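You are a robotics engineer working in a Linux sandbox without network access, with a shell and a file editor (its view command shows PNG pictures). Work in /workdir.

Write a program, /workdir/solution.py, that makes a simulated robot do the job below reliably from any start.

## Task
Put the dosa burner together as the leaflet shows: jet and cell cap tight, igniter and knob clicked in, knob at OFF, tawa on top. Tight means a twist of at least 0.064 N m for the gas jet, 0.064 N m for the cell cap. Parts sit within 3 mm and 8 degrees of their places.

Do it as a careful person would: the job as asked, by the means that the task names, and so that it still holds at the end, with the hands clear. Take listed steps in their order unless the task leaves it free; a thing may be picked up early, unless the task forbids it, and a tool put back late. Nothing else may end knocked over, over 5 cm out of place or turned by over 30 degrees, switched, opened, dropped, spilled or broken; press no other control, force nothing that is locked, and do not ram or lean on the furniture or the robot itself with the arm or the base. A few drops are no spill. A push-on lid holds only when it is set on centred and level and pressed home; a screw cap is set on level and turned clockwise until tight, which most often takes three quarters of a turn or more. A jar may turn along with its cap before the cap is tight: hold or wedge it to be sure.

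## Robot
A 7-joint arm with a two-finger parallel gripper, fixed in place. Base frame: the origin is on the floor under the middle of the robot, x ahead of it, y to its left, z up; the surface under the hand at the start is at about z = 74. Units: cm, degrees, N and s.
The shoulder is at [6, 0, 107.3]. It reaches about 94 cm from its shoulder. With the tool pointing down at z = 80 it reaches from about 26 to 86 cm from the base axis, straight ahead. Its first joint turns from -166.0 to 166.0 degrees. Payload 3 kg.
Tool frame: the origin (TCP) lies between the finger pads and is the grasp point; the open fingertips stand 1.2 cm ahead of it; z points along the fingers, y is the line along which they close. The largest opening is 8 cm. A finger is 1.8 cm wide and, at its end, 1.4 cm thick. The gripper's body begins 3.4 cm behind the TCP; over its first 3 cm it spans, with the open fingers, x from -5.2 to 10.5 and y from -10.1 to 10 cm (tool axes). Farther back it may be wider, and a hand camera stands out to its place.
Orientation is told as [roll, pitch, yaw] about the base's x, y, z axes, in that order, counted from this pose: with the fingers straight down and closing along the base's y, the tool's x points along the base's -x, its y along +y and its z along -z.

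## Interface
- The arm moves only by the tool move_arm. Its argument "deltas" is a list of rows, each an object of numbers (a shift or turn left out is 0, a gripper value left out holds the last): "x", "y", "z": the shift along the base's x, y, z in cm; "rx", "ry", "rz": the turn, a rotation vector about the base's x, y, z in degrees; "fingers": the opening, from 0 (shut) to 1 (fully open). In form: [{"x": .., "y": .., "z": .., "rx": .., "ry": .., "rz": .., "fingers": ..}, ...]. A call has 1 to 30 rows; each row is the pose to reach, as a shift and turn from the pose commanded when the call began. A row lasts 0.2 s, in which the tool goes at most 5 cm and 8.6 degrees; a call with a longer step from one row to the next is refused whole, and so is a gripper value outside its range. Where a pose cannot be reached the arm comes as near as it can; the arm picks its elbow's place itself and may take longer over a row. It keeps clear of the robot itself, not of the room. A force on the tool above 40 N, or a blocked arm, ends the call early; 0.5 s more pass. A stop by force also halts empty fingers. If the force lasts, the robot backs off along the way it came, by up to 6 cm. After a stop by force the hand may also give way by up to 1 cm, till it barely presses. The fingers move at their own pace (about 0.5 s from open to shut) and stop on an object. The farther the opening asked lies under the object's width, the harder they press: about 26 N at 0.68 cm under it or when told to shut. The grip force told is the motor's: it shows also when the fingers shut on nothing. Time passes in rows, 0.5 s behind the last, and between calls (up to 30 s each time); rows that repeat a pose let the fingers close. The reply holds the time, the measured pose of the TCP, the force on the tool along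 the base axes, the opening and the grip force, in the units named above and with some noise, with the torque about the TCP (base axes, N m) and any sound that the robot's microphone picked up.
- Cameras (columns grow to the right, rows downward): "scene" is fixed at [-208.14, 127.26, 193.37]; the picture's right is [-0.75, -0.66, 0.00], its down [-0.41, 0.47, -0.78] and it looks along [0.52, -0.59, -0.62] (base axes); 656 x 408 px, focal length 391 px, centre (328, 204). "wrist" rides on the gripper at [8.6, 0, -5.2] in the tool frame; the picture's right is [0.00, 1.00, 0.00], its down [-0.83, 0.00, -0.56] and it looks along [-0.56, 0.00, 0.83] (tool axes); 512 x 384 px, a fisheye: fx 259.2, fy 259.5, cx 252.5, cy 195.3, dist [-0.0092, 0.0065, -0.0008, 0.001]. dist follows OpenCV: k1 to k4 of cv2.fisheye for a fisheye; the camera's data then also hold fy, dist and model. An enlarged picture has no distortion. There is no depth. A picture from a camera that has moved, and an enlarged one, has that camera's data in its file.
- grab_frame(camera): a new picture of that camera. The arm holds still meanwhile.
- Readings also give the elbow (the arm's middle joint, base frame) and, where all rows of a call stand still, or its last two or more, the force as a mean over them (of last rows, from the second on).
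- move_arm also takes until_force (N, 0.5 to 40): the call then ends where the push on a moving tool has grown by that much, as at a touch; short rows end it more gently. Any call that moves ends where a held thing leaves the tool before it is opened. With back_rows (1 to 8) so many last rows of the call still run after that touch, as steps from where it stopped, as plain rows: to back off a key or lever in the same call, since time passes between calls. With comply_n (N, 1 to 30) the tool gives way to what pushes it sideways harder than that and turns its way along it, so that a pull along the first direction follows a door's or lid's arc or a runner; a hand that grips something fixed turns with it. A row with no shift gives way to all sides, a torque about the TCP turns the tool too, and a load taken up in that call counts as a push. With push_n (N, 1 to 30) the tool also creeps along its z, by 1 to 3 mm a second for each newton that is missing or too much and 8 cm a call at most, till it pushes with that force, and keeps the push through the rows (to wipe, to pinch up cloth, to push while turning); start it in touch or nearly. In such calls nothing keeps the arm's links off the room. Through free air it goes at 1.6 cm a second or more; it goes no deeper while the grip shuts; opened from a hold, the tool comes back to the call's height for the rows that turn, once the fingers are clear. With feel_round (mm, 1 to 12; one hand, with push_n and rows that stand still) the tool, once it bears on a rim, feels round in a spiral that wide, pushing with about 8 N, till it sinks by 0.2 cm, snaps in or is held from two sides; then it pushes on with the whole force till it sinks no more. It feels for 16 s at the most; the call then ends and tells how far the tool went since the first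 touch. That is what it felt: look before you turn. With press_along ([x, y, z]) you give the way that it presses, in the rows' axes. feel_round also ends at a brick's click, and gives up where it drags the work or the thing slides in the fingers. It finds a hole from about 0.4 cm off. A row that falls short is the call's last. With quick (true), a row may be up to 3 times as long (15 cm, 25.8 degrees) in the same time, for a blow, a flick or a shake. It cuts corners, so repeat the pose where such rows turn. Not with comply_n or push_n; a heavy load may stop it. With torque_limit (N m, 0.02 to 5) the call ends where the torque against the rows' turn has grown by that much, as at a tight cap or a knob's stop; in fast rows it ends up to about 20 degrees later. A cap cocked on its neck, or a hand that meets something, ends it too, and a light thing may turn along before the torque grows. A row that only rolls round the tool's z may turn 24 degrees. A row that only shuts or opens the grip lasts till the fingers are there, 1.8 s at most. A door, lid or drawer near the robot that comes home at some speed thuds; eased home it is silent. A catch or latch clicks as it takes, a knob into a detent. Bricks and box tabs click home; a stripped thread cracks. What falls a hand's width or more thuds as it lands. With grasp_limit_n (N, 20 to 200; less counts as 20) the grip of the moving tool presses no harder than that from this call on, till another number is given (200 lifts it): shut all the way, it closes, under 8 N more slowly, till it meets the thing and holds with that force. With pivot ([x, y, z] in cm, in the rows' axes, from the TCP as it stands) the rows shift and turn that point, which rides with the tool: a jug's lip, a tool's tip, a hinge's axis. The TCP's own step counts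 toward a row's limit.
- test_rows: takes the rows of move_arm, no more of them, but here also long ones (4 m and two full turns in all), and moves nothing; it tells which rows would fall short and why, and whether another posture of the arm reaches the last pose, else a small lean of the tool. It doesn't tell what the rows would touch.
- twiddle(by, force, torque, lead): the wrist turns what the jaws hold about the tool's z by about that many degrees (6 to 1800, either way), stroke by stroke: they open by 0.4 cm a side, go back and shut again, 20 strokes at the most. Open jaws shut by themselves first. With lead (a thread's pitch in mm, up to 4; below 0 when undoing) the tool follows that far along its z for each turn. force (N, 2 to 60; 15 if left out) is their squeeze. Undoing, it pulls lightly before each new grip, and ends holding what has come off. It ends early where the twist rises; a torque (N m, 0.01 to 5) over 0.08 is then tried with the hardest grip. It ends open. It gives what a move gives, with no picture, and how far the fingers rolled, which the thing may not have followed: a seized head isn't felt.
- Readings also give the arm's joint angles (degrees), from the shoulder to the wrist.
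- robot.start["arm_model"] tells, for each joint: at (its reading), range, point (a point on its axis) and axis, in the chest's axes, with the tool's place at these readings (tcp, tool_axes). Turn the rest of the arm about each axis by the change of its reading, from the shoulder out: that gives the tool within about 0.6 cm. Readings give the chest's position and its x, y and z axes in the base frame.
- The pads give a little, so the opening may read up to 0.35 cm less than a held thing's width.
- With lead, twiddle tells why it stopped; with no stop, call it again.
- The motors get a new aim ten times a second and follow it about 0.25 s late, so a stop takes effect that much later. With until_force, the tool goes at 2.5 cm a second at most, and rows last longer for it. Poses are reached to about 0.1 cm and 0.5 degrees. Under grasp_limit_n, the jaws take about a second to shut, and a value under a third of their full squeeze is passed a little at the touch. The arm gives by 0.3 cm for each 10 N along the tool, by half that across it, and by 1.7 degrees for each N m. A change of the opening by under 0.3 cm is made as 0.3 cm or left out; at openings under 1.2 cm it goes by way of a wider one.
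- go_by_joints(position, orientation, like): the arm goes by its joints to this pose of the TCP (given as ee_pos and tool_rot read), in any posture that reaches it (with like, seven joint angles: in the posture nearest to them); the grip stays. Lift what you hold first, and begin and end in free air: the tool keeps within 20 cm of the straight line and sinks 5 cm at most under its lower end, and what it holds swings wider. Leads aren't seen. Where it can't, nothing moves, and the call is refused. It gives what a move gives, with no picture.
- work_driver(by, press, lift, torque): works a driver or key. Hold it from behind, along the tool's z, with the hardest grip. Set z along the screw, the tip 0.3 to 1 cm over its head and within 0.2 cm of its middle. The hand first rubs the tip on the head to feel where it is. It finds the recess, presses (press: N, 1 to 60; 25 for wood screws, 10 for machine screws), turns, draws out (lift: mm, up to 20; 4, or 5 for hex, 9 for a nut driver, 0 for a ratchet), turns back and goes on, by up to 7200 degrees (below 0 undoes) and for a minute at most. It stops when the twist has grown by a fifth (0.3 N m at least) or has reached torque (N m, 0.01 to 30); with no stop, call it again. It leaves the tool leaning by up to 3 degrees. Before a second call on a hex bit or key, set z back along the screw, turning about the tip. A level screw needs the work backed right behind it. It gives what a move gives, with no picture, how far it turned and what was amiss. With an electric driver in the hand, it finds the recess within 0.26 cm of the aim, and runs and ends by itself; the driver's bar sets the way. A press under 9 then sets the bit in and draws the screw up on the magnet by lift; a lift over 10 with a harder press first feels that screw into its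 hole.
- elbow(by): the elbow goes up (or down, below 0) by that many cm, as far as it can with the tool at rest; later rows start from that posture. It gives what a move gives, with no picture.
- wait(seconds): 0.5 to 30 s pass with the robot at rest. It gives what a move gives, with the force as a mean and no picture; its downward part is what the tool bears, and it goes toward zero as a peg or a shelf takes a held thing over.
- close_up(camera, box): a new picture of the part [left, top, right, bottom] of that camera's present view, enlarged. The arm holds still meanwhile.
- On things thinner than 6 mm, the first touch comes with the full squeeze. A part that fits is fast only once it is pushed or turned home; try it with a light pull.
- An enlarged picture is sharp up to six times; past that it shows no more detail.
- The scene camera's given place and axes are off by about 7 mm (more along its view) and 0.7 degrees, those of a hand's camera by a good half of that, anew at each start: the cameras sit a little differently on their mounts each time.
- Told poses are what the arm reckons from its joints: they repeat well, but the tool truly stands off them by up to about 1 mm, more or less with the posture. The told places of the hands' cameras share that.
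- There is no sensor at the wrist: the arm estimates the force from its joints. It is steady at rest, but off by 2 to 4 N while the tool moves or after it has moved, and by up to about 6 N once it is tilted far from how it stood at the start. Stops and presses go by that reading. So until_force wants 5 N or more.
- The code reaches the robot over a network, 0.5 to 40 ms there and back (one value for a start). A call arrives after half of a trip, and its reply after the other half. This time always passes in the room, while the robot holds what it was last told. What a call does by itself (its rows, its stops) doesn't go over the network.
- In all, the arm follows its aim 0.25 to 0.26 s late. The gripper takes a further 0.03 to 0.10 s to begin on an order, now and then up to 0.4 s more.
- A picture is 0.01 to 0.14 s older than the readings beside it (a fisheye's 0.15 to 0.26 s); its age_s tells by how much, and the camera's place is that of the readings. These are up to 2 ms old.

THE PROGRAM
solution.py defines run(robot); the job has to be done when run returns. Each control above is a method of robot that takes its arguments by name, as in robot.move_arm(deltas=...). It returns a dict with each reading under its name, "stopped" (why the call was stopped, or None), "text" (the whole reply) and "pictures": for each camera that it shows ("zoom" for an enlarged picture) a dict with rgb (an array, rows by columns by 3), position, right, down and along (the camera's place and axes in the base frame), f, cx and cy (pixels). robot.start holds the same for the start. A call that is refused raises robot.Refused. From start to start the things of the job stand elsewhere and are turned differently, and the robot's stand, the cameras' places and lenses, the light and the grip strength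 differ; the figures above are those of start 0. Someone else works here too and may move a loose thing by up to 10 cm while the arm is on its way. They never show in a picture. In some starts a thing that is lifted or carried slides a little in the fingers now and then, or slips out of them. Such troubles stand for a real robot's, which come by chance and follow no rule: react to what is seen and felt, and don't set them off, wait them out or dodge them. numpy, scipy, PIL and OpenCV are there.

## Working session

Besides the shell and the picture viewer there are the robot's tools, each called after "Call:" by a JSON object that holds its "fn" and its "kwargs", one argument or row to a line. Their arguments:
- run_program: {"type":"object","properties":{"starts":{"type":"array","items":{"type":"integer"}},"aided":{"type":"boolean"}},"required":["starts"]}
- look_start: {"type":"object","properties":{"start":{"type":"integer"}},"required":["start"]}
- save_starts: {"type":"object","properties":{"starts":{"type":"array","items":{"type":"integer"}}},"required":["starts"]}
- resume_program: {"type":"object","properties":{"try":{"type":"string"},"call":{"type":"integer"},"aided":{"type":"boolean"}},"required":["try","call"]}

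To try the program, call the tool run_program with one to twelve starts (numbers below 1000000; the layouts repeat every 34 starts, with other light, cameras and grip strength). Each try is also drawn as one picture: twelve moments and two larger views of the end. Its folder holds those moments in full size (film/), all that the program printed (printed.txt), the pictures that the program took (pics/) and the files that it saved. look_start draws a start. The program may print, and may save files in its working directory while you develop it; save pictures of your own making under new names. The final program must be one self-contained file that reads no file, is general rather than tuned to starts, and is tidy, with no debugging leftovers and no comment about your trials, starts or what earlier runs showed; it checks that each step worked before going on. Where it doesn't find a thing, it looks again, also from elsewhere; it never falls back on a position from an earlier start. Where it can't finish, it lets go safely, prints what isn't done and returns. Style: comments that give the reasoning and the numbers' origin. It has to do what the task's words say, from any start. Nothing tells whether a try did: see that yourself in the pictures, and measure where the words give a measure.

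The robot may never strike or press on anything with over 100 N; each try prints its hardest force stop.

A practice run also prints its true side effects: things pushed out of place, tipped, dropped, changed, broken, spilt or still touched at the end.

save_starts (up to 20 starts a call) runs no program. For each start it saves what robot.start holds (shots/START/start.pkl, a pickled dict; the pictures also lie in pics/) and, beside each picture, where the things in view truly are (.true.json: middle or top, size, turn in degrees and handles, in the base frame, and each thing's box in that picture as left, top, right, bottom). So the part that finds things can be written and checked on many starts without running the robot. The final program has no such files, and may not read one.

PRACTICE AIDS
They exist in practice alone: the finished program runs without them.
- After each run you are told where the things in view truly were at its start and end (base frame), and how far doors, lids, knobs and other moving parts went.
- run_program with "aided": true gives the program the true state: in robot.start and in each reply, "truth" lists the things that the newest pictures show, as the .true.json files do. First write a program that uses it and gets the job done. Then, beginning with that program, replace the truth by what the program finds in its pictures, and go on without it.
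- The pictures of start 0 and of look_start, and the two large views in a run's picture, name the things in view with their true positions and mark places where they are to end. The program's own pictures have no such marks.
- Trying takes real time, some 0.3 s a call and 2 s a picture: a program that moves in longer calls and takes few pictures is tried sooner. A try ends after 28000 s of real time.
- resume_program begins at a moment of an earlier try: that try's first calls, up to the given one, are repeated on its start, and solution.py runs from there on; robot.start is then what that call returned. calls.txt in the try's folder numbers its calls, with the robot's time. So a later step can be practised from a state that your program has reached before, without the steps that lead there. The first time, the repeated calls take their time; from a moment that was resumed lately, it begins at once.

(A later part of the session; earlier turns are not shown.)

```bash
cd /workdir && cat dev/src/60_job.py
```

```text
# ---------------------------------------------------------------- knowing where things are

class Bench:
    """What is known of the table, and the looks that keep it up to date."""

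    def __init__(self, arm):
        self.arm, self.ahead = arm, azimuth(arm.tool.p)
        self.body = None
        self.doubtful = True    # the body has to be measured before it is relied on
        self.boards = []        # (pose, half size)
        self.holders = {}       # name of the part: pose of its holder
        self.loose = {}         # name: pose where the part was last seen or let go
        self.lost = {}          # name: spot near which it must be
        self.fitted = {}        # name: pose in the body's frame

    # -- what stands in the way of the hand or of the camera

    def seat(self, name, yaw=None):
        pose = self.body @ level((*SEATS[name].xy, SEATS[name].home), SEATS[name].yaw)
        return pose if yaw is None else level(pose.p, yaw)

    def landmarks(self):
        return BODY + [Placed(solid, at) for name, at in self.fitted.items() for solid in SHAPES[name]]

    def neighbours(self, *but):
        return [(SHAPES[other], pose) for other, pose in self.loose.items() if other not in but] + \
               [(HOLDERS[other], pose) for other, pose in self.holders.items()]

    def things(self, name, spot):
        """All but the named part that may hide something near the spot."""
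        return [(shape, pose) for shape, pose in self.neighbours(name) if np.linalg.norm((pose.p - spot)[:2]) < 24] + \
               [(CASE + (self.landmarks() if self.over_sheet(spot, 8) else []), self.body)]

    def obstacles(self, spot=None, *but):
        """Points on all but the named parts. Round a spot on the sheet its rim is left out, as the
        fingertips are meant to come close to the sheet there."""
        rim = self.body(SHEET_RIM)
        points = np.concatenate([pose(skin_of(shape)) for shape, pose in self.neighbours(*but)] +
                                [self.body(skin_of(self.landmarks()))])
        if spot is None:
            return np.r_[points, rim]
        if spot[2] > SHEET_Z - 4 and self.over_sheet(spot):
            rim = rim[np.linalg.norm((rim - spot)[:, :2], axis=1) > 5]
        return near(np.r_[points, rim, self.body(LEAFLET)], spot, 24)

    def over_sheet(self, points, margin=0.0):
        return np.linalg.norm(off_sheet(self.body.inv()(points)), axis=-1) < CORNER + margin

    def ground(self, points, margin=0.0):
        """The height of the board or the table under these points."""
        on_board = [within(points, pose, np.negative(half), half, margin) for pose, half in self.boards]
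        return np.where(np.any(on_board, axis=0), BOARD_Z, TABLE_Z)

    def sunk(self, tool, width):
        """How much higher the hand has to be to stay 1 mm above sheet, boards and table."""
        corners = tool(hand_corners(width))
        floor = np.where(self.over_sheet(corners, 0.2), SHEET_Z, self.ground(corners, 0.25))
        return max(0.0, float(np.max(floor + 0.1 - corners[:, 2])))

    def on_the_brink(self, name, pose):
        """Whether a part lies on its side within 1.5 cm of its board's edge."""
        spot = ground_under(name, pose)
        return abs(pose.tilt - 90) < 15 and abs(spot[2] - BOARD_Z) < 0.5 and self.ground(spot, -1.5) < BOARD_Z

    def resting(self, name, pose):
        """The pose with what is known of resting things put in: a part that is nearly level is level,
        and it lies on the table, a board or the sheet if it is nearly there."""
        off = wrap(pose.tilt, 90)
        if abs(off) > 4:
            return pose
        pose = nudged(pose, np.r_[0, 0, 0, unit(np.cross(pose.R[:, 2], UP)) * off], middle_of(name))
        low = ground_under(name, pose)[2]
        in_holder = name in LONG and pose.tilt < 45
        return next((pose.raised(z - low) for z in (TABLE_Z, BOARD_Z, SHEET_Z) if abs(z - low) < 0.25 and not in_holder), pose)

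    # -- getting about

    def travel(self, goal, width=None, load=None):
        """Up, across and down, no higher than it takes."""
        arm, start = self.arm, self.arm.aim
        points = self.obstacles(None, load and load.name)
        held = skin(load.name, load.pose) if load else np.zeros((1, 3))
        line = goal.p[:2] - start.p[:2]
        share = np.clip((points[:, :2] - start.p[:2]) @ line / (line @ line + 1e-9), 0, 1)
        aside = np.linalg.norm(points[:, :2] - start.p[:2] - share[:, None] * line, axis=1)
        top = points[aside < 3 + max(11, np.linalg.norm(held, axis=1).max()), 2].max(initial=BOARD_Z + 1.2)
        outline = np.r_[held, hand_corners(FULL_WIDTH)]
        z = top + 1.5 - min((outline @ tool.R[2]).min() for tool in [start] + path(start, goal, 22))
        ways = [pose.raised(z - pose.p[2]) for pose in (start, goal) if pose.p[2] < z]
        if width and start.p[2] < z:
            arm.move(ways.pop(0))       # the fingers open only when they are clear
        arm.move(*ways, goal, width=width, speed=15.0 if load else 22.0)
        arm.rest()

    def viewpoint(self, name, targets, distance):
        """A tool pose from which the camera sees the targets from about this far, with few of them hidden."""
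        spot = (targets.min(0) + targets.max(0)) / 2
        points, things = self.obstacles(spot), self.things(name, spot)
        best = np.inf, None
        for more, pitch, twist in product((0, 4, 8, 14), (0, 15, 30, -15), (0, 45, -45, 90, -90, 135, 180)):
            tool = aimed_at(spot, azimuth(spot) + twist, pitch, distance + more)
            cost = 2 * posture_cost(tool) + more / 10
            if cost < best[0] and all(reachable(side) and clearance(side, FULL_WIDTH, points) > 1.2 for side in stereo(tool, 3)):
                cost += 4 * covered(tool(CAMERA.p), targets, things).mean()
                best = min(best, (cost, tool), key=lambda b: b[0])
        if best[1] is None:
            raise Trouble("the place is out of reach")
        return best[1]

    # -- the body

    def find_body(self):
        """Where it was last; else the hand looks round from high up, in a loop to both sides of its start."""
        arm = self.arm
        arm.rise_to(100)
        if self.body and self.confirm_body(self.body):
            return
        confirm = self.confirm_body if self.body else self.calibrate
        for reach, aside in [*product([42], (0, 35, 70)), *product([56], (70, 35, 0, -35, -70)), (42, -70), (42, -35)]:
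            heading = float(np.clip(self.ahead + aside, -150, 150))
            arm.follow(path(arm.aim, tool_pose(SHOULDER + turn("z", heading) @ (reach, 0, 8), heading), 22))
            arm.rest()      # from so high up a picture serves even if the pose was not quite reached
            for score, body in body_guesses(arm.picture(), self.landmarks())[:2]:
                if score > 0.35 and confirm(body):
                    return
        raise Trouble("the burner's body is not to be seen")

    def body_view(self, body, twist, pitch, distance, aside=0):
        """A close-up of boss, socket, tube and stem from one side, if the arm gets there."""
        tool = aimed_at(body((0, -6, 0)), body.yaw + 90 + twist, pitch, distance) @ Pose((0, aside, 0))
        if not reachable(tool):
            return []
        self.arm.move(tool)
        self.arm.rest()
        return [self.arm.close_up(body(MARKS), 2.5)]

    def confirm_body(self, body):
        """Fits the body closely. The round burner would fit at any turn, so the fittings at the front decide."""
        shape = self.landmarks()
        views = self.body_view(body, 0, 0, 27)
        body = fitted_level(views, shape, body, 1.0)
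        front = TUBE + STEM + [Placed(SHAPES[name][0], at) for name, at in self.fitted.items() if at.p[1] < 0]
        if not views or support(views[0], shape, body)[0] < 0.25 or support(views[0], front, body)[0] < 0.2:
            return False
        for name, pose in self.loose.items():       # what lies on it has gone along
            if pose.p[2] > SHEET_Z - 4 and self.over_sheet(pose.p):
                self.loose[name] = body @ self.body.inv() @ pose
        self.body, self.doubtful = body, False
        return True

    def calibrate(self, body):
        """Views from several sides give the camera's true place on its mount, since its errors turn
        with the hand and the body's do not. Only sidesteps tell a twisted camera from a turned body.
        True if the views agree."""
        views = self.body_view(body, 0, -25, 31) + self.body_view(body, 0, 20, 24)
        for twist, aside in product((-70, 0, 70, 140), (-8, 8)):
            views += self.body_view(body, twist, 0, 24, aside)
        if len(views) < 5:
            return False

        def sights(x):
            for view in views:
                view.remount(x[3:])
            return [(view, BODY, level(body.p + (x[0], x[1], 0), body.yaw + x[2]), ()) for view in views]

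        # First each view finds the body by itself, then all edges are fitted together.
        spread = np.array([1, 1, 2, 0.5, 0.5, 0.5, 0.5, 0.5, 0.9])      # the mount's, from the robot's description
        seen = [view.project(body_in(view, body)(MARKS)) for view in views]
        x = least_squares(lambda x: np.r_[x / spread, np.ravel([view.project(pose(MARKS)) - uv for
                                                                (view, _, pose, _), uv in zip(sights(x), seen)]) / 2],
                          np.zeros(9), loss="soft_l1").x
        x = x + adjust(lambda step: sights(x + step), spread, np.repeat((0.6, 0.4, 0.3, 0.2, 0.1, 0.06), 2))
        if np.median([support(*sight)[0] for sight in sights(x)]) < 0.35:
            return False
        self.body, self.doubtful = sights(x)[0][2], False
        self.arm.mount, self.arm.tint = x[3:], np.median([tint_of(view, self.body) for view in views], axis=0)
        return True

    def follow_body(self, views, others):
        """Follows the body's creep under twisting and pressing, from what close-ups show of it.
        It becomes doubtful if it should show there and does not."""
        shape = self.landmarks()
        if support(views[0], shape, self.body, others)[1] > 60:
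            x = adjust(lambda x: [(view, shape, self.body.moved((*x, 0)), others) for view in views],
                       (0.15, 0.15), (0.4, 0.3, 0.2, 0.1, 0.07, 0.05, 0.03))
            if support(views[0], shape, self.body.moved((*x, 0)), others)[0] > 0.2:
                self.body = self.body.moved((*x, 0))
            else:
                self.doubtful = True

    # -- looking for loose parts

    def vacant(self, name, points, piled=False):
        """Which points the part can be at: on the table round the body, short of the leaflet, and not in
        the place of another part. The stand is an open frame, and what has fallen may lie on a flat part."""
        ok = within(points, self.body, (-60, -32), (60, LEAFLET_Y - 3.5))
        for other, pose in self.loose.items():
            if other != name and "stand" not in (name, other) and not (piled and (name in WIDE or other in WIDE)):
                ok &= np.linalg.norm((points - pose(middle_of(other)))[..., :2], axis=-1) > radius_of(other) + 0.3
        return ok

    def spots(self, view, name, fallen=False):
        """(score, pose) of what looks like the part in a wide picture, best first."""
        grounds = (WOOD, CLOTH, IRON, ENAMEL) if fallen else (WOOD, CLOTH)
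        found = []
        for contrast, spot in patches(view, name, BOARD_Z, grounds,
                                      lambda grid: self.vacant(name, grid, fallen) & ~self.over_sheet(grid, -1.5), 4):
            sight = spot - view.camera.p        # along which it lies lower, if it is beside the boards
            found.append((contrast, spot + sight * (self.ground(spot) - BOARD_Z) / sight[2]))
        if fallen:
            found += patches(view, name, SHEET_Z, (STEEL, ENAMEL), lambda grid: self.over_sheet(grid), 2)
        for up in (-3, 3, 6) if fallen and name in WIDE else ():        # leaning on the body, or on top of the burner
            found += patches(view, name, SHEET_Z + up, (WOOD, CLOTH, STEEL), lambda grid: self.over_sheet(grid, 8), 1)
        ways = flat_ways(name) if fallen else plain_ways(name)
        fits = [(contrast, identify([view], name, spot, 1.2, ways, self.things(name, spot))) for contrast, spot in found]
        return sorted(((fit.merit * np.sqrt(contrast), fit.pose) for contrast, fit in fits), key=lambda f: -f[0])

    def overview(self, x, y, distance=36):
        """A wide picture of the table round a place in the body's frame; from 36 cm a whole board fits in."""
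        spot = self.body((x, y, BOARD_Z - SHEET_Z))
        self.travel(self.viewpoint(None, spot + dots(2, 0.5), distance), FULL_WIDTH)
        return self.arm.picture()

    def survey(self):
        """Both boards. The surest finds take their places first, so that none passes for another part."""
        views = []
        for x, half in BOARDS:
            view = self.overview(x, -4)
            rough = rectangles(view, BOARD_Z, WOOD, half, self.body.yaw + np.arange(-16, 17, 2), 1)
            self.boards += [(fitted_level([view], [rectangle(*half)], pose, 1.0), half) for pose in rough]
            views.append(view)
        for least in (0.3, 0.075):
            found = [(score * (0.5 if name == "igniter" else 1), name, pose)      # any highlight is white
                     for name in SEATS if name not in self.loose
                     for view in views for score, pose in self.spots(view, name) if score > least]
            for _, name, pose in sorted(found, key=lambda f: -f[0]):
                if name not in self.loose and self.vacant(name, pose(middle_of(name))):
                    self.loose[name] = pose
        for name in SEATS:      # all of them now, as each is in the way of its neighbours
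            if name not in self.loose:
                self.search(name, self.body.p)

    def search(self, name, spot):
        """Wide pictures from ever other places, beginning at the spot, and a close look at what they show.
        Returns the close-ups, or None."""
        x, y, _ = self.body.inv()(spot)
        places = [(30, -5), (-30, -5), (0, -6), (15, -4), (-15, -4), (36, -16), (-36, -16), (24, 9), (-24, 9),
                  (45, 5), (-45, 5), (0, -22), (0, 14)]
        refuted = []
        for place in [(x, y, 26)] + sorted(places, key=lambda p: np.hypot(p[0] - x, p[1] - y)):
            try:
                guesses = [pose for score, pose in self.spots(self.overview(*place), name, True) if score > 0.05 and
                           all(np.linalg.norm(pose.p - other.p) > 1.5 for other in refuted)]
                for guess in guesses[:2]:
                    refuted.append(guess)
                    views = self.examine(name, guess, expected=False)
                    if views:
                        return views
            except Trouble as trouble:
                print(f"looking for the {name}: {trouble}")
        self.lose(name, spot)
        return None

    def locate(self, name):
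        """The part's pose and two close-ups of it."""
        views = name in self.loose and self.examine(name, self.loose[name])
        views = views or self.search(name, self.lost.get(name, self.body.p))
        if not views:
            raise Missing("it is nowhere to be seen")
        return self.loose[name], views

    def lose(self, name, spot):
        self.loose.pop(name, None)
        self.lost[name] = spot

    # -- looking closely

    def examine(self, name, guess, expected=True, again=True):
        """Close-ups of a guess from two places, which together tell the height. Returns them if it is there."""
        arm, self.loose[name] = self.arm, guess
        distance = max(17, 8 + 2 * radius_of(name))
        points = skin(name, guess)
        views = []
        for tool in stereo(self.viewpoint(name, points[::len(points) // 24], distance), 3):
            self.travel(tool, FULL_WIDTH)
            views.append(arm.close_up(points, 1.8))
        wide = arm.picture()
        strength, count = support(wide, self.landmarks() + SHEET, self.body, self.neighbours())
        seated = np.linalg.norm(guess(middle_of(name)) - self.seat(name)(middle_of(name))) < 1.2
        if seated:
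            self.follow_body(views, [(SHAPES[name], guess)])
        if again and (self.doubtful or count > 80 and strength < 0.15):
            self.find_body()
            return self.examine(name, self.loose[name], expected, again=False)
        self.review(wide, name)
        fit = self.fit_near(name, views, guess, seated)
        # Little may show of a part that has just been put in its seat, so less proof will do there.
        if seated and expected:
            there = fit.merit > STILL_THERE
        else:
            there = fit.merit > FOUND and not self.shows_through(views[0], name, fit.pose) and \
                (expected or self.credible(name, fit))
        if not there:
            self.lose(name, guess.p)
            return None
        self.loose[name] = fit.pose
        self.note_holder(name, wide)
        return views

    def fit_near(self, name, views, guess, seated):
        """The guess itself, the ways of lying flat, and if none is convincing, the ways of leaning on something."""
        others, spot = self.things(name, guess.p), ground_under(name, guess)
        guesses = [guess] + [self.seat(name, guess.yaw).raised(h) for h in (0, 0.3, 0.6, 0.9) if seated]
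        fits = [judged(views, name, refined(views, name, pose, (0.2, 0.2, 0.3, 2, 2, 3), 0.3, others), others)
                for pose in guesses]
        fits.append(identify(views, name, spot, 1.2, flat_ways(name), others))
        enough = FOUND if seated else SURE
        if likeliest_of(fits).merit < enough:
            fits += [identify(views, name, spot + UP * up, 1.5, leaning_ways(name), others) for up in (0, 1.2)]
        found = ground_under(name, likeliest_of(fits).pose)
        if abs(found[2] - spot[2]) > 0.3:       # a search at the wrong height ends near the pose, not at it
            fits.append(identify(views, name, found, 0.8, flat_ways(name), others))
        fit = likeliest_of(fits)
        return climbed(views, name, fit, others) if name in WIDE and fit.merit < enough else fit

    def credible(self, name, fit):
        """A search offers chance many places and poses. It gives weights of up to 3, and nearly 4 for a
        leaning igniter, which any highlight resembles. The tawa has few edges, but nothing is like it."""
        leans = abs(wrap(fit.pose.tilt, 90)) > 3
        least = 0 if name == "tawa" else 3.9 if name == "igniter" and leans else 3.0
        return fit.weight > least and self.vacant(name, fit.pose(middle_of(name)), piled=True)

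    def shows_through(self, view, name, pose):
        """Whether the burner's edges that the part would hide are plainly there. Then it is the burner
        itself that looks like the part, as the pan's collar looks like the cup."""
        (whole, n), (rest, m) = (support(view, self.landmarks(), self.body, front)
                                 for front in ((), [(SHAPES[name], pose)]))
        return n - m > 12 and (whole * n - rest * m) / (n - m) > 0.45

    def review(self, view, but):
        """Checks the other parts that a wide picture shows, and follows those that have been moved."""
        for name in sorted(set(self.loose) - {but}, key=radius_of, reverse=True):
            pose = self.loose[name]
            others, middle = self.things(name, pose.p), pose(middle_of(name))[None]
            if np.linalg.norm((middle - view.camera.p)[0, :2]) > 22 or not view.shows(middle, 12)[0] \
                    or covered(view.camera.p, middle, others)[0]:
                continue
            old = judged([view], name, refined([view], name, pose, (0.3, 0.3, 0.1, 0, 0, 3), 0.4, others), others).merit
            for score, new in self.spots(view, name)[:1] if old < FOUND else []:
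                if score > 0.15 and np.linalg.norm(new.p - pose.p) < 14 and judged([view], name, new, others).merit > old + 0.1:
                    self.loose[name] = new

    def note_holder(self, name, view):
        """A long part stands in its holder or has fallen near it; the fingers must miss the holder."""
        pose = self.loose[name]
        if name in HOLDERS and name not in self.holders and abs(ground_under(name, pose)[2] - BOARD_Z) < 0.6:
            spot = Pose((*pose(middle_of(name))[:2], BOARD_Z))
            if pose.tilt > 45:
                spot = best_shift(view, HOLDERS[name], spot, 6.5, 0.1)[1]
                if support(view, HOLDERS[name], spot, [(SHAPES[name], pose)])[0] < 0.3:
                    return
            self.holders[name] = spot
```

```bash
cd /workdir && sed -n 1,270p dev/src/70_work.py
```

```text
# ---------------------------------------------------------------- choosing a grasp and where to go with it

TURNING_SPOT = (0, -12.3, 0)    # on the sheet's front edge, where the camera can hang lower than the sheet
DETOUR = 2.0                    # the cost of laying a part there and taking it afresh
CLEARING = 2.5                  # the cost of moving another part out of the way first


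class Load(NamedTuple):
    name: str
    pose: Pose          # in the tool frame
    width: float


def let_go_height(load):
    """The fingertips stay 0.2 above the cell's tube, so a hand that holds it low lets it go sooner."""
    tips = load.pose.inv()(hand_corners(load.width)[:8])[:, 2].min()
    return max(SEATS[load.name].let_go, 0.9 - tips) if load.name == "cell" else SEATS[load.name].let_go


def quarters(pose):
    """0 for a part that stands, 1 for one that lies, 2 for one on its head."""
    return int((pose.tilt + 40) // 90)


class Planner:
    """Goals are (cost, pose of the part)."""

    def __init__(self, bench):
        self.arm, self.bench = bench.arm, bench
        self.missed = []        # tool poses at which a grasp failed
        self.cleared = []       # the parts that were moved out of the way
        self.turns = []         # (name, quarters before, quarters after) of what was laid on the turning spot

    def seatings(self, load):
        """Every pose in which the part is right. The hand is judged a little higher up, as the holds
        are made to bring the fingertips close to the seat."""
        seat, step = SEATS[load.name], PERIOD[load.name][0] if load.name in PERIOD else 7.5
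        return [(0, self.bench.body @ level((*seat.xy, let_go_height(load) + 0.6), seat.yaw + yaw))
                for yaw in np.arange(0, 360, step)]

    def layings(self, load, now):
        """Poses on the turning spot for a part that is taken at the pose now. The hand leans 45 degrees
        either way, so each visit can turn the part a quarter further towards standing."""
        name, spot, goals = load.name, self.bench.body(TURNING_SPOT), []
        rights_itself = np.degrees(np.arctan2(radius_of(name), middle_of(name)[2])) - 8
        there = np.linalg.norm(ground_under(name, now) - spot) < 2.5
        for twist, pitch in product(range(-96, 200, 8), range(-45, 46, 15)):
            pose = tool_pose(spot, azimuth(spot) + twist, pitch) @ load.pose
            rest = 0 if pose.tilt < rights_itself else 90 if abs(pose.tilt - 90) < 12 else 180 if pose.tilt > 168 else None
            # The wrist manages the next lean best along a line 16 degrees to the left of the arm's.
            askew = abs(wrap(foot_bearing(pose) - azimuth(spot) - 16, 360 if name in LONG else 180)) if rest == 90 else 0
            if rest is not None and rest < now.tilt + 45 and askew < 10:
                no_gain = (there and abs(rest - now.tilt) < 20) + self.turns.count((name, quarters(now), quarters(pose)))
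                unsteady = name in LONG and rest == 0
                goals.append((DETOUR + rest / 30 + abs(pose.tilt - rest) / 20 + askew / 40 + 2 * no_gain + 8 * unsteady,
                              stood(name, pose, spot)))
        return goals

    def parkings(self, name, now, blocked=None):
        """The roomiest places on the boards for a part as it rests, if possible a hand's half
        length from the part that it blocks. They keep 5 cm from the edges."""
        flat = now if quarters(now) else level(now.p, now.yaw)
        spots = np.array([board((x, y, 0)) for board, half in self.bench.boards
                          for x in np.arange(5 - half[0], half[0] - 5, 1.5)
                          for y in np.arange(5 - half[1], half[1] - 5, 1.5)])
        outline = (skin(name, flat) - ground_under(name, flat))[::9, :2]
        things = cKDTree(self.bench.obstacles(None, name)[:, :2])
        space = np.minimum(things.query(spots[:, None, :2] + outline)[0].min(1),
                           things.query(spots[:, :2])[0] - radius_of(name))
        ease = np.minimum(space, 10)
        if blocked is not None:
            ease = np.minimum(ease, np.linalg.norm(spots[:, None, :2] + outline - blocked[:2], axis=-1).min(1) - 8)
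        costs = np.linalg.norm(spots - now.p, axis=1) / 40 - ease / 3
        return [(costs[i], stood(name, level((0, 0, 0), yaw) @ flat, spots[i]))
                for i in [i for i in np.argsort(costs) if space[i] > 0.8][:6]
                for yaw in range(0, 360, 360 if name == "tawa" else 15)]

    def on_spot(self, name):
        """Another part that takes up the turning spot, or None."""
        return next((other for other, pose in self.bench.loose.items()
                     if other != name and len(near(skin(other, pose), self.bench.body(TURNING_SPOT), 3.5))), None)

    def hand_cost(self, tool, width, points):
        """A hand that would touch the ground may stay higher; the pads bear well up to 0.2 and barely at 0.4."""
        sunk = self.bench.sunk(tool, width)
        if sunk > 0.42:
            return np.inf
        return 2 * sunk + 16 * max(0, sunk - 0.2) + room_cost(room_for(tool.raised(sunk), width, points))

    def best_goal(self, load, goals):
        """The cost and the pose of the goal that suits the hand best."""
        options = [(cost + posture_cost(pose @ load.pose.inv()), pose) for cost, pose in goals]
        best, points = (np.inf, None), {}
        for cost, pose in sorted(options, key=lambda option: option[0]):
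            if cost < best[0]:
                tool, place = pose @ load.pose.inv(), tuple(np.round(pose.p / 4))
                if place not in points:
                    points[place] = self.bench.obstacles(pose.p, load.name)
                cost += self.hand_cost(tool, load.width + 0.9, points[place])
                if cost < best[0] and self.arm.manages(tool):
                    best = cost, pose
        return best

    def best_grasp(self, name, pose, way_on, without=None):
        """The cost, the grasp that costs least here and on its way on together, and whether that way
        leads to the seat. way_on(load, seats) gives the last two for a kind of grasp."""
        points = self.bench.obstacles(pose.p, name, without)
        options = [(grasp.cost + posture_cost(grasp.tool(pose)), grasp) for grasp in grasps(name, pose)]
        best, onward = (np.inf, None, None), {}
        for cost, grasp in sorted(options, key=lambda option: option[0]):
            if cost + onward.get(grasp.kind, (0,))[0] >= best[0]:
                continue
            tool = grasp.tool(pose)
            cost += self.hand_cost(tool, grasp.opening, points)
            cost += 1.5 * sum(np.linalg.norm(tool.p - other.p) < 1 and np.linalg.norm(to_rotvec(tool.R @ other.R.T)) < 20
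                              for other in self.missed if not without)
            if cost < best[0] and grasp.kind not in onward:
                onward[grasp.kind] = way_on(Load(name, grasp.held, grasp.width), grasp.seats)
            if cost < best[0] and cost + onward[grasp.kind][0] < best[0] and self.arm.manages(tool):
                best = cost + onward[grasp.kind][0], grasp, onward[grasp.kind][1]
        return best

    def plan(self, name, pose, due):
        """The grasp, whether it leads to the seat, and another part that is better moved first, or None."""
        def way_on(load, seats):
            straight = self.best_goal(load, self.seatings(load))[0] if seats and due else np.inf
            if straight < DETOUR or name in WIDE:
                return straight, True
            detour = self.best_goal(load, self.layings(load, pose))[0]
            return min(straight, detour), straight < detour

        cost, grasp, to_seat = self.best_grasp(name, pose, way_on)
        blocker = self.on_spot(name) if grasp and not to_seat else None
        for other, at in self.bench.loose.items() if cost > CLEARING else ():
            if other != name and len(near(skin(other, at), pose.p, 14)):
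                cleared = self.best_grasp(name, pose, way_on, other)[0] + CLEARING * (1 + self.cleared.count(other))
                if cleared < cost:
                    cost, blocker = cleared, other
        if not grasp and not blocker:
            raise Trouble("the hand cannot get at it")
        return grasp, to_seat, blocker


# ---------------------------------------------------------------- putting it together

TOUCH = 6.0     # N; the force reading is off by up to 4 N on the move
TIGHT = 0.1     # N m; half as much again as the 0.064 asked, and still within the jaws' friction
# A screwed part has 0.5 mm of play, and feeling round with it would drag the body. It is set down
# lightly at the middle and then at six places round it, till it sinks to where its thread starts.
PECKS = np.r_[[0 * UP], dots(0.09, 0, 6)]
PRESSES = (15, 23, 30)      # N; push fits take 5 to 25, so no harder than it takes
# How far a part may be off its seat: sideways and too high (cm), tilted and turned (degrees). The task
# allows 0.3 and 8; a third of that is kept for the error of seeing unless corrections bring no gain.
CAREFUL, ASKED = (0.2, 0.22, 5, 5), (0.3, 0.3, 8, 8)


class Job:
    def __init__(self, robot):
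        self.arm = Arm(robot)
        self.bench = Bench(self.arm)
        self.planner = Planner(self.bench)
        self.load = None
        self.goes = Counter()   # at each open step
        self.failed = False     # the last step went wrong
        self.shaken = False     # a heavy part has had a mishap since the loose fits were looked at
        self.fast = set()       # screwed parts that are tight and clicked ones that have clicked
        self.clicks = 0         # the count of snaps when the present part was taken
        self.doubted = 0 * UP   # where a part last failed to show from above
        self.hollow = ["cup", "ring"]       # those that have not been looked under

    # -- taking and letting go

    def pick(self, name, pose, views, grasp):
        arm, bench = self.arm, self.bench
        tool = grasp.tool(pose)
        self.planner.missed.append(tool)        # till it has worked
        # A second look from just above shows that it is still there. The tawa is too big to show from so near.
        above = 6.0 if name == "tawa" else 2.0 + skin(name, pose)[:, 2].max() - tool((0, 0, TIP))[2]
        bench.travel(tool.moved(above * way_out(tool)), grasp.opening)
        view, others = arm.close_up(skin(name, pose), 1.2), bench.things(name, pose.p)
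        pose = refined([*views, view], name, pose, (0.2, 0.2, 0.2, 1, 1, 2), 0.3, others)
        # What has been found at the same place again is there, however badly it shows from above.
        if judged([view], name, pose, others).merit < STILL_THERE and np.linalg.norm(pose.p - self.doubted) > 0.3:
            self.doubted = pose.p
            raise Trouble("it is no longer where it was")
        pose = bench.loose[name] = bench.resting(name, pose)
        tool = grasp.tool(pose)
        goal = tool.raised(min(0.4, bench.sunk(tool, grasp.opening)))
        arm.move(goal.moved((above - 1) * way_out(goal)), speed=5)
        if arm.lower(above - 1, TOUCH, 2.5, way_out(goal)):
            if arm.tool.p[2] > goal.p[2] + 0.3:
                raise Trouble("a finger met something on its way down")
            arm.move(arm.aim.raised(0.15), speed=2)
        arm.settle()
        # Shutting centres the part between the fingers; along the pads it stays as it is.
        held = grasp.held.moved(arm.tool.inv()(tool.p) * (1, 0, 1))
        arm.grip(0)
        arm.wait()
        # Only a grasp that leads into the seat has to be exact; the others are followed by a fresh look.
        if abs(arm.width - grasp.width) > (0.3 if grasp.seats else 0.2 + 0.2 * grasp.width):
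            shut = arm.width
            arm.grip(max(grasp.opening, shut + 0.6))
            raise Trouble(f"the fingers shut to {shut:.1f} cm, not {grasp.width:.1f}")
        self.planner.missed.pop()
        self.load, self.clicks = Load(name, held, arm.width), arm.clicks
        self.fast.discard(name)
        # What lies against the body's wall comes away from it as it rises.
        low = skin(name, pose)[skin(name, pose)[:, 2] < SHEET_Z - 1]
        walled = name != "cell" or pose.tilt > 45
        wall = min(bench.body(SHEET_RIM), key=lambda point: np.linalg.norm(point - pose.p))
        away = unit((pose(middle_of(name)) - wall) * (1, 1, 0)) if walled and bench.over_sheet(low, 0.8).any() else 0 * UP
        self.lift(2 * UP + 1.5 * away)

    def lift(self, shift):
        """Takes the load up a little and weighs it. A part that has caught in its seat brings along
        the body, which bears on the hand with 12 N; of the parts only the tawa weighs over 2 N."""
        arm, start, name = self.arm, self.arm.aim, self.load.name
        seated = self.faults(name, arm.tool @ self.load.pose)[0] < 1.5
        arm.move(start.moved(shift), speed=4)
        arm.wait()
        if seated and name != "tawa" and arm.burden > 6:
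            arm.move(start, speed=2)
            self.release()
            self.fast |= {name} & set(CLICKED)
            self.bench.doubtful = True
            raise Trouble("it has caught in its seat")

    def release(self):
        """Opens just enough to be free, and rises till the fingers are above the part."""
        arm, load = self.arm, self.load
        pose = self.bench.loose[load.name] = arm.tool @ load.pose
        self.load = None
        arm.grip(load.width + 0.9)
        arm.rest()
        arm.move(arm.aim.raised(max(2, 2.5 + skin(load.name, pose)[:, 2].max() - arm.aim.p[2])), speed=6)

    def set_down(self, pose):
        """Lays what is held on a surface and lets go."""
        self.bench.travel((pose @ self.load.pose.inv()).raised(2), load=self.load)
        self.arm.lower(2.5, TOUCH, 1.5)
        self.release()

    def put_aside(self):
        """To the turning spot, more upright if that can be; a wide part goes back to a board."""
        load, planner = self.load, self.planner
        before = self.bench.loose[load.name]
        if load.name in WIDE or planner.on_spot(load.name):
            return self.set_down(planner.best_goal(load, planner.parkings(load.name, before))[1] or before)
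        pose = planner.best_goal(load, planner.layings(load, before))[1] or before
        self.set_down(pose)
        planner.turns.append((load.name, quarters(before), quarters(pose)))

    def clear_away(self, name, blocked):
        """Moves a part that is in the hand's way to the spot blocked."""
        bench, planner = self.bench, self.planner
        planner.cleared.append(name)
        pose, views = bench.locate(name)
        pose = bench.resting(name, pose)
        goals = planner.parkings(name, pose, blocked)
        grasp = planner.best_grasp(name, pose, lambda load, _: (planner.best_goal(load, goals)[0] + 4, False))[1]
        if not grasp:
            raise Trouble(f"the {name} is in the way and cannot be moved")
        self.pick(name, pose, views, grasp)
        self.set_down(planner.best_goal(self.load, goals)[1] or pose)

    def uncover(self, name):
        """A part that is nowhere to be seen may have got under the flange or into the bore of a hollow
        one. The nearer of these is moved, and the next search begins at its place."""
```

```bash
cd /workdir && sed -n 271,530p dev/src/70_work.py
```

```text
        bench = self.bench
        self.goes[name] += 5        # three whole searches are enough
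        hollow = [other for other in self.hollow if other in bench.loose]
        if not hollow:
            raise Trouble("it is nowhere to be seen")
        other = min(hollow, key=lambda other: np.linalg.norm(bench.loose[other].p - bench.lost[name]))
        self.hollow.remove(other)
        bench.lost[name] = bench.loose[other].p
        self.clear_away(other, bench.lost[name])

    def recover(self):
        """After a step has failed: gets clear, and frees the hand or finds what has left it."""
        arm, bench, load = self.arm, self.bench, self.load
        arm.wait()
        arm.aim = arm.tool
        self.shaken |= bool(load) and load.name in WIDE
        if load and arm.width < load.width - 0.35:
            bench.lose(load.name, (arm.tool @ load.pose).p)
            self.load = None
        arm.rise_to(min(arm.aim.p[2] + 4, 100))
        if self.load:
            if load.name not in WIDE and bench.doubtful:
                bench.find_body()
            self.put_aside()
        elif load:
            bench.search(load.name, bench.lost[load.name])

    # -- seating

    def sight_in(self):
        """One close-up of the held part over its seat. Both are measured in the same picture,
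        so what is left of the camera's error drops out."""
        arm, bench, load = self.arm, self.bench, self.load
        name, seat = load.name, SEATS[load.name]
        view = arm.close_up(np.r_[skin(name, arm.tool @ load.pose), bench.body([(*seat.xy, max(0, seat.home))])], 1.2)
        held = in_hand(view, name, load.pose)
        if held is None:
            raise Trouble("it does not show in the fingers as it should")
        self.load = load._replace(pose=held)
        bench.follow_body([view], [(SHAPES[name], arm.tool @ held)])
        if bench.doubtful:
            raise Trouble("the body is not where it was")

    def insert(self):
        """Brings the held part down into its seat."""
        arm, bench, name = self.arm, self.bench, self.load.name
        seat = SEATS[name]
        goal = self.planner.best_goal(self.load, self.planner.seatings(self.load))[1]
        if goal is None:
            raise Trouble("the hand cannot bring it to its seat like this")
        yaw = (bench.body.inv() @ goal).yaw

        def tool_at(height):
            return bench.body @ level((*seat.xy, height), yaw) @ self.load.pose.inv()

        def foot():
            return (arm.tool @ self.load.pose).p[2] - SHEET_Z

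        bench.travel(tool_at(seat.entry + 1.2), load=self.load)
        for _ in range(3):
            if name != "tawa":      # its handle blinds the camera
                self.sight_in()
            # A part is screwed on about the tool's own axis, and between strokes the jaws must find it again.
            held = self.load.pose
            if name in PITCH_MM and (held.tilt < 176.5 or abs(held.p[0]) > 0.15 or held.p[2] > TIP + HOLDS[name][0] + 0.35):
                raise Trouble("it sits too askew in the fingers to be screwed on")
            depth = let_go_height(self.load)
            deep_enough = depth + 0.1 if name in PITCH_MM else max(depth + 0.4, seat.entry - 0.3)
            for aside in PECKS if name in PITCH_MM else PECKS[:1]:
                arm.move(tool_at(seat.entry + 0.5) @ Pose(aside), speed=3)
                arm.settle()
                touched = arm.lower(seat.entry + 0.5 - depth + (0 if name in LONG else 0.5), TOUCH)
                if touched and foot() > (seat.entry + depth) / 2 and name not in (*PITCH_MM, "stand", "tawa"):
                    arm.follow([arm.aim] * 5, push_n=9, feel_round=2, press_along=[0, 0, -1])
                    arm.wait()
                if foot() < deep_enough or name == "tawa":
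                    return
                self.lift(UP * (seat.entry + 0.6 - foot()))
            self.lift(UP * 0.6)
        raise Trouble("it does not go in")

    def reach_round(self, name, pose, yaw):
        """Brings the open fingers round a part that stands on its thread or stem."""
        tips, width = HOLDS[name]
        tool = tool_pose(self.bench.seat(name).p * (1, 1, 0) + UP * (pose.p[2] + tips + TIP), yaw)
        self.bench.travel(tool.raised(3), width + 1.2)
        if self.arm.lower(3, TOUCH, 2):
            raise Trouble("a finger met something on its way down")

    def tighten(self, name):
        """With the fingers round a screwed part: clockwise till the twist rises. That takes about three
        turns, so a rise that comes sooner has to come twice."""
        arm, turned = self.arm, 0
        self.load, self.bench.loose[name] = None, self.bench.seat(name)
        if name in self.fast:       # tight yet not down: it is cocked and has to start again
            self.fast.remove(name)
            arm.call("twiddle", by=-720, force=30, lead=-PITCH_MM[name])
        for _ in range(8):          # whole turns keep the wrist off its stop
            reply = arm.call("twiddle", by=360, force=15, torque=TIGHT, lead=PITCH_MM[name])
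            turned += reply["fingers rolled"]
            if reply["stopped"] and (turned > 900 or reply["fingers rolled"] < 45):
                break
        arm.move(arm.aim.raised(6), speed=6, width=HOLDS[name][1] + 1.4)
        if "twist" not in (reply["stopped"] or ""):
            raise Trouble("it does not get tight")
        self.fast.add(name)

    def press(self, name, pose):
        """Presses a part home with the fingertips. The igniter's electrode passes between them."""
        arm, (height, opening) = self.arm, CLICKED[name]
        tool = tool_pose(pose(UP * height) + UP * TIP, self.bench.body.yaw + 90)
        self.bench.travel(tool.raised(2), opening)
        arm.move(tool.raised(0.9), speed=4)
        arm.settle()
        if not arm.lower(1.5, TOUCH):
            raise Trouble("the fingers found nothing to press")
        before = arm.clicks
        for force in PRESSES:
            if arm.clicks == before:
                arm.follow([arm.aim] * 6, push_n=force)
        arm.move(arm.aim.raised(4), speed=5)
        arm.rest()
        if arm.clicks == self.clicks:
            raise Trouble("it does not click")
        self.fast.add(name)

    def turn_off(self, pose):
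        """Turns the knob on its stem till its mark is at OFF."""
        arm, bench = self.arm, self.bench
        self.reach_round("knob", pose, pose.yaw + 90)
        arm.grip(0)
        arm.follow(path(arm.aim, tool_pose(arm.aim.p, bench.body.yaw + 90), 4), torque_limit=0.3)
        arm.grip(HOLDS["knob"][1] + 1.2)
        arm.move(arm.aim.raised(4), speed=6)
        bench.loose["knob"] = bench.seat("knob")

    # -- the steps

    def faults(self, name, pose):
        """How far a part is off its seat: sideways and too high (cm), tilted and turned (degrees)."""
        seat, at = SEATS[name], self.bench.body.inv() @ pose
        turned = abs(wrap(at.yaw - seat.yaw, PERIOD[name][0])) if name in PERIOD else 0
        return np.array([np.linalg.norm(at(middle_of(name))[:2] - seat.xy), at.p[2] - seat.home, at.tilt, turned])

    def advance(self, name):
        """Looks at the part and takes it one step further. True once it is seen to be right."""
        bench = self.bench
        try:
            pose, views = bench.locate(name)
        except Missing:
            return self.uncover(name)
        if 0.3 < self.faults(name, pose)[0] < 1.2 and pose.tilt < 5:     # or has the body slid, and the part with it?
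            bench.find_body()
            bench.loose[name] = pose
        off, tolerance = self.faults(name, pose), CAREFUL if self.goes[name] <= 5 else ASKED
        # All but stand and tawa nest with under 1 mm of play once they are down. What seems more is
        # the body's creep, which cannot be followed where a part hides its own seat.
        creep = np.array([0 if name in ("stand", "tawa") else 0.4, 0, 0, 0])
        if np.all(off - creep < tolerance) and (name in self.fast or name not in (*PITCH_MM, *CLICKED)):
            bench.fitted[name] = level((*SEATS[name].xy, SEATS[name].home), wrap(pose.yaw - bench.body.yaw))
            del bench.loose[name], self.goes[name]
            return True
        # What is fast is never pulled at: the body would come along.
        fast = name in self.fast and off[0] < 1 and off[2] < 20
        if name == "knob" and fast and off[3] > tolerance[3]:
            self.turn_off(pose)
        elif name in CLICKED and (fast or np.all(off < (0.35, 0.5, 10, 8))):
            self.press(name, pose)
        elif name in PITCH_MM and (fast or np.all(off < (0.25, 0.75, 6, 1))):
            self.reach_round(name, pose, bench.body.yaw + 90)
            self.tighten(name)
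        else:
            self.carry(name, pose, views)
        return False

    def carry(self, name, pose, views, due=True):
        """From where it is to its seat, or to the turning spot if it has to be taken afresh or is not due."""
        pose = self.bench.resting(name, pose)
        grasp, to_seat, blocker = self.planner.plan(name, pose, due)
        if blocker:
            return self.clear_away(blocker, pose.p)
        self.pick(name, pose, views, grasp)
        if not to_seat:
            return self.put_aside()
        self.insert()
        if name in PITCH_MM:
            return self.tighten(name)
        self.release()
        self.bench.loose[name] = self.bench.seat(name, self.bench.loose[name].yaw)

    def secure(self, name):
        """A part that lies on its board's brink rolls off at the first jolt, perhaps to where no finger
        reaches. It waits on the turning spot instead. True once it is safe."""
        pose, views = self.bench.locate(name)
        if not self.bench.on_the_brink(name, pose):
            return True
        self.carry(name, pose, views, due=False)
        return False

    def reopen(self):
        """A heavy part may have knocked what can be shifted or turned. Those steps count as open
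        again, so that they get another look, once the tawa is out of the way."""
        bench = self.bench
        if "tawa" in bench.loose and len(near(skin("tawa", bench.loose["tawa"]), bench.body.p, 9.5)):
            return self.clear_away("tawa", None)
        for name in {"top", "knob", "stand"} & set(bench.fitted):
            bench.loose[name] = bench.body @ bench.fitted.pop(name)
        self.shaken = False

    def open_steps(self):
        return [name for name in SEATS if name not in self.bench.fitted]

    def attempt(self, name, step):
        """One go at step(name), after tidying up what the last one has left. True if it is done."""
        self.goes[name] += 1
        try:
            if self.failed:
                self.recover()
            self.arm.untangle()
            if self.bench.doubtful:
                self.bench.find_body()
            self.failed = False
            return self.reopen() if self.shaken else step(name)
        except Trouble as trouble:
            print(f"{name}: {trouble}")
            self.failed = True
            self.goes[name] += 5 * isinstance(trouble, Missing)
            return False

    def assemble(self):
        """The leaflet's steps in their order. A part on its head takes five goes; sixteen leave room for mishaps."""
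        self.bench.find_body()
        self.bench.survey()
        while self.goes["igniter"] < 4:
            if self.attempt("igniter", self.secure):
                break
        self.goes.clear()
        while self.open_steps() and self.goes[self.open_steps()[0]] < 16:
            self.attempt(self.open_steps()[0], self.advance)

    def leave(self):
        """Whatever has happened, the hand ends empty and well above the table."""
        if self.load:       # back to where it was taken
            self.set_down(self.bench.loose[self.load.name])
        self.arm.rise_to(108)


def run(robot):
    job = Job(robot)
    for stage in (job.assemble, job.leave):
        try:
            stage()
        except Trouble as trouble:
            print(trouble)
    print(f"not done: {', '.join(job.open_steps())}" if job.open_steps() else "the burner is assembled")
```

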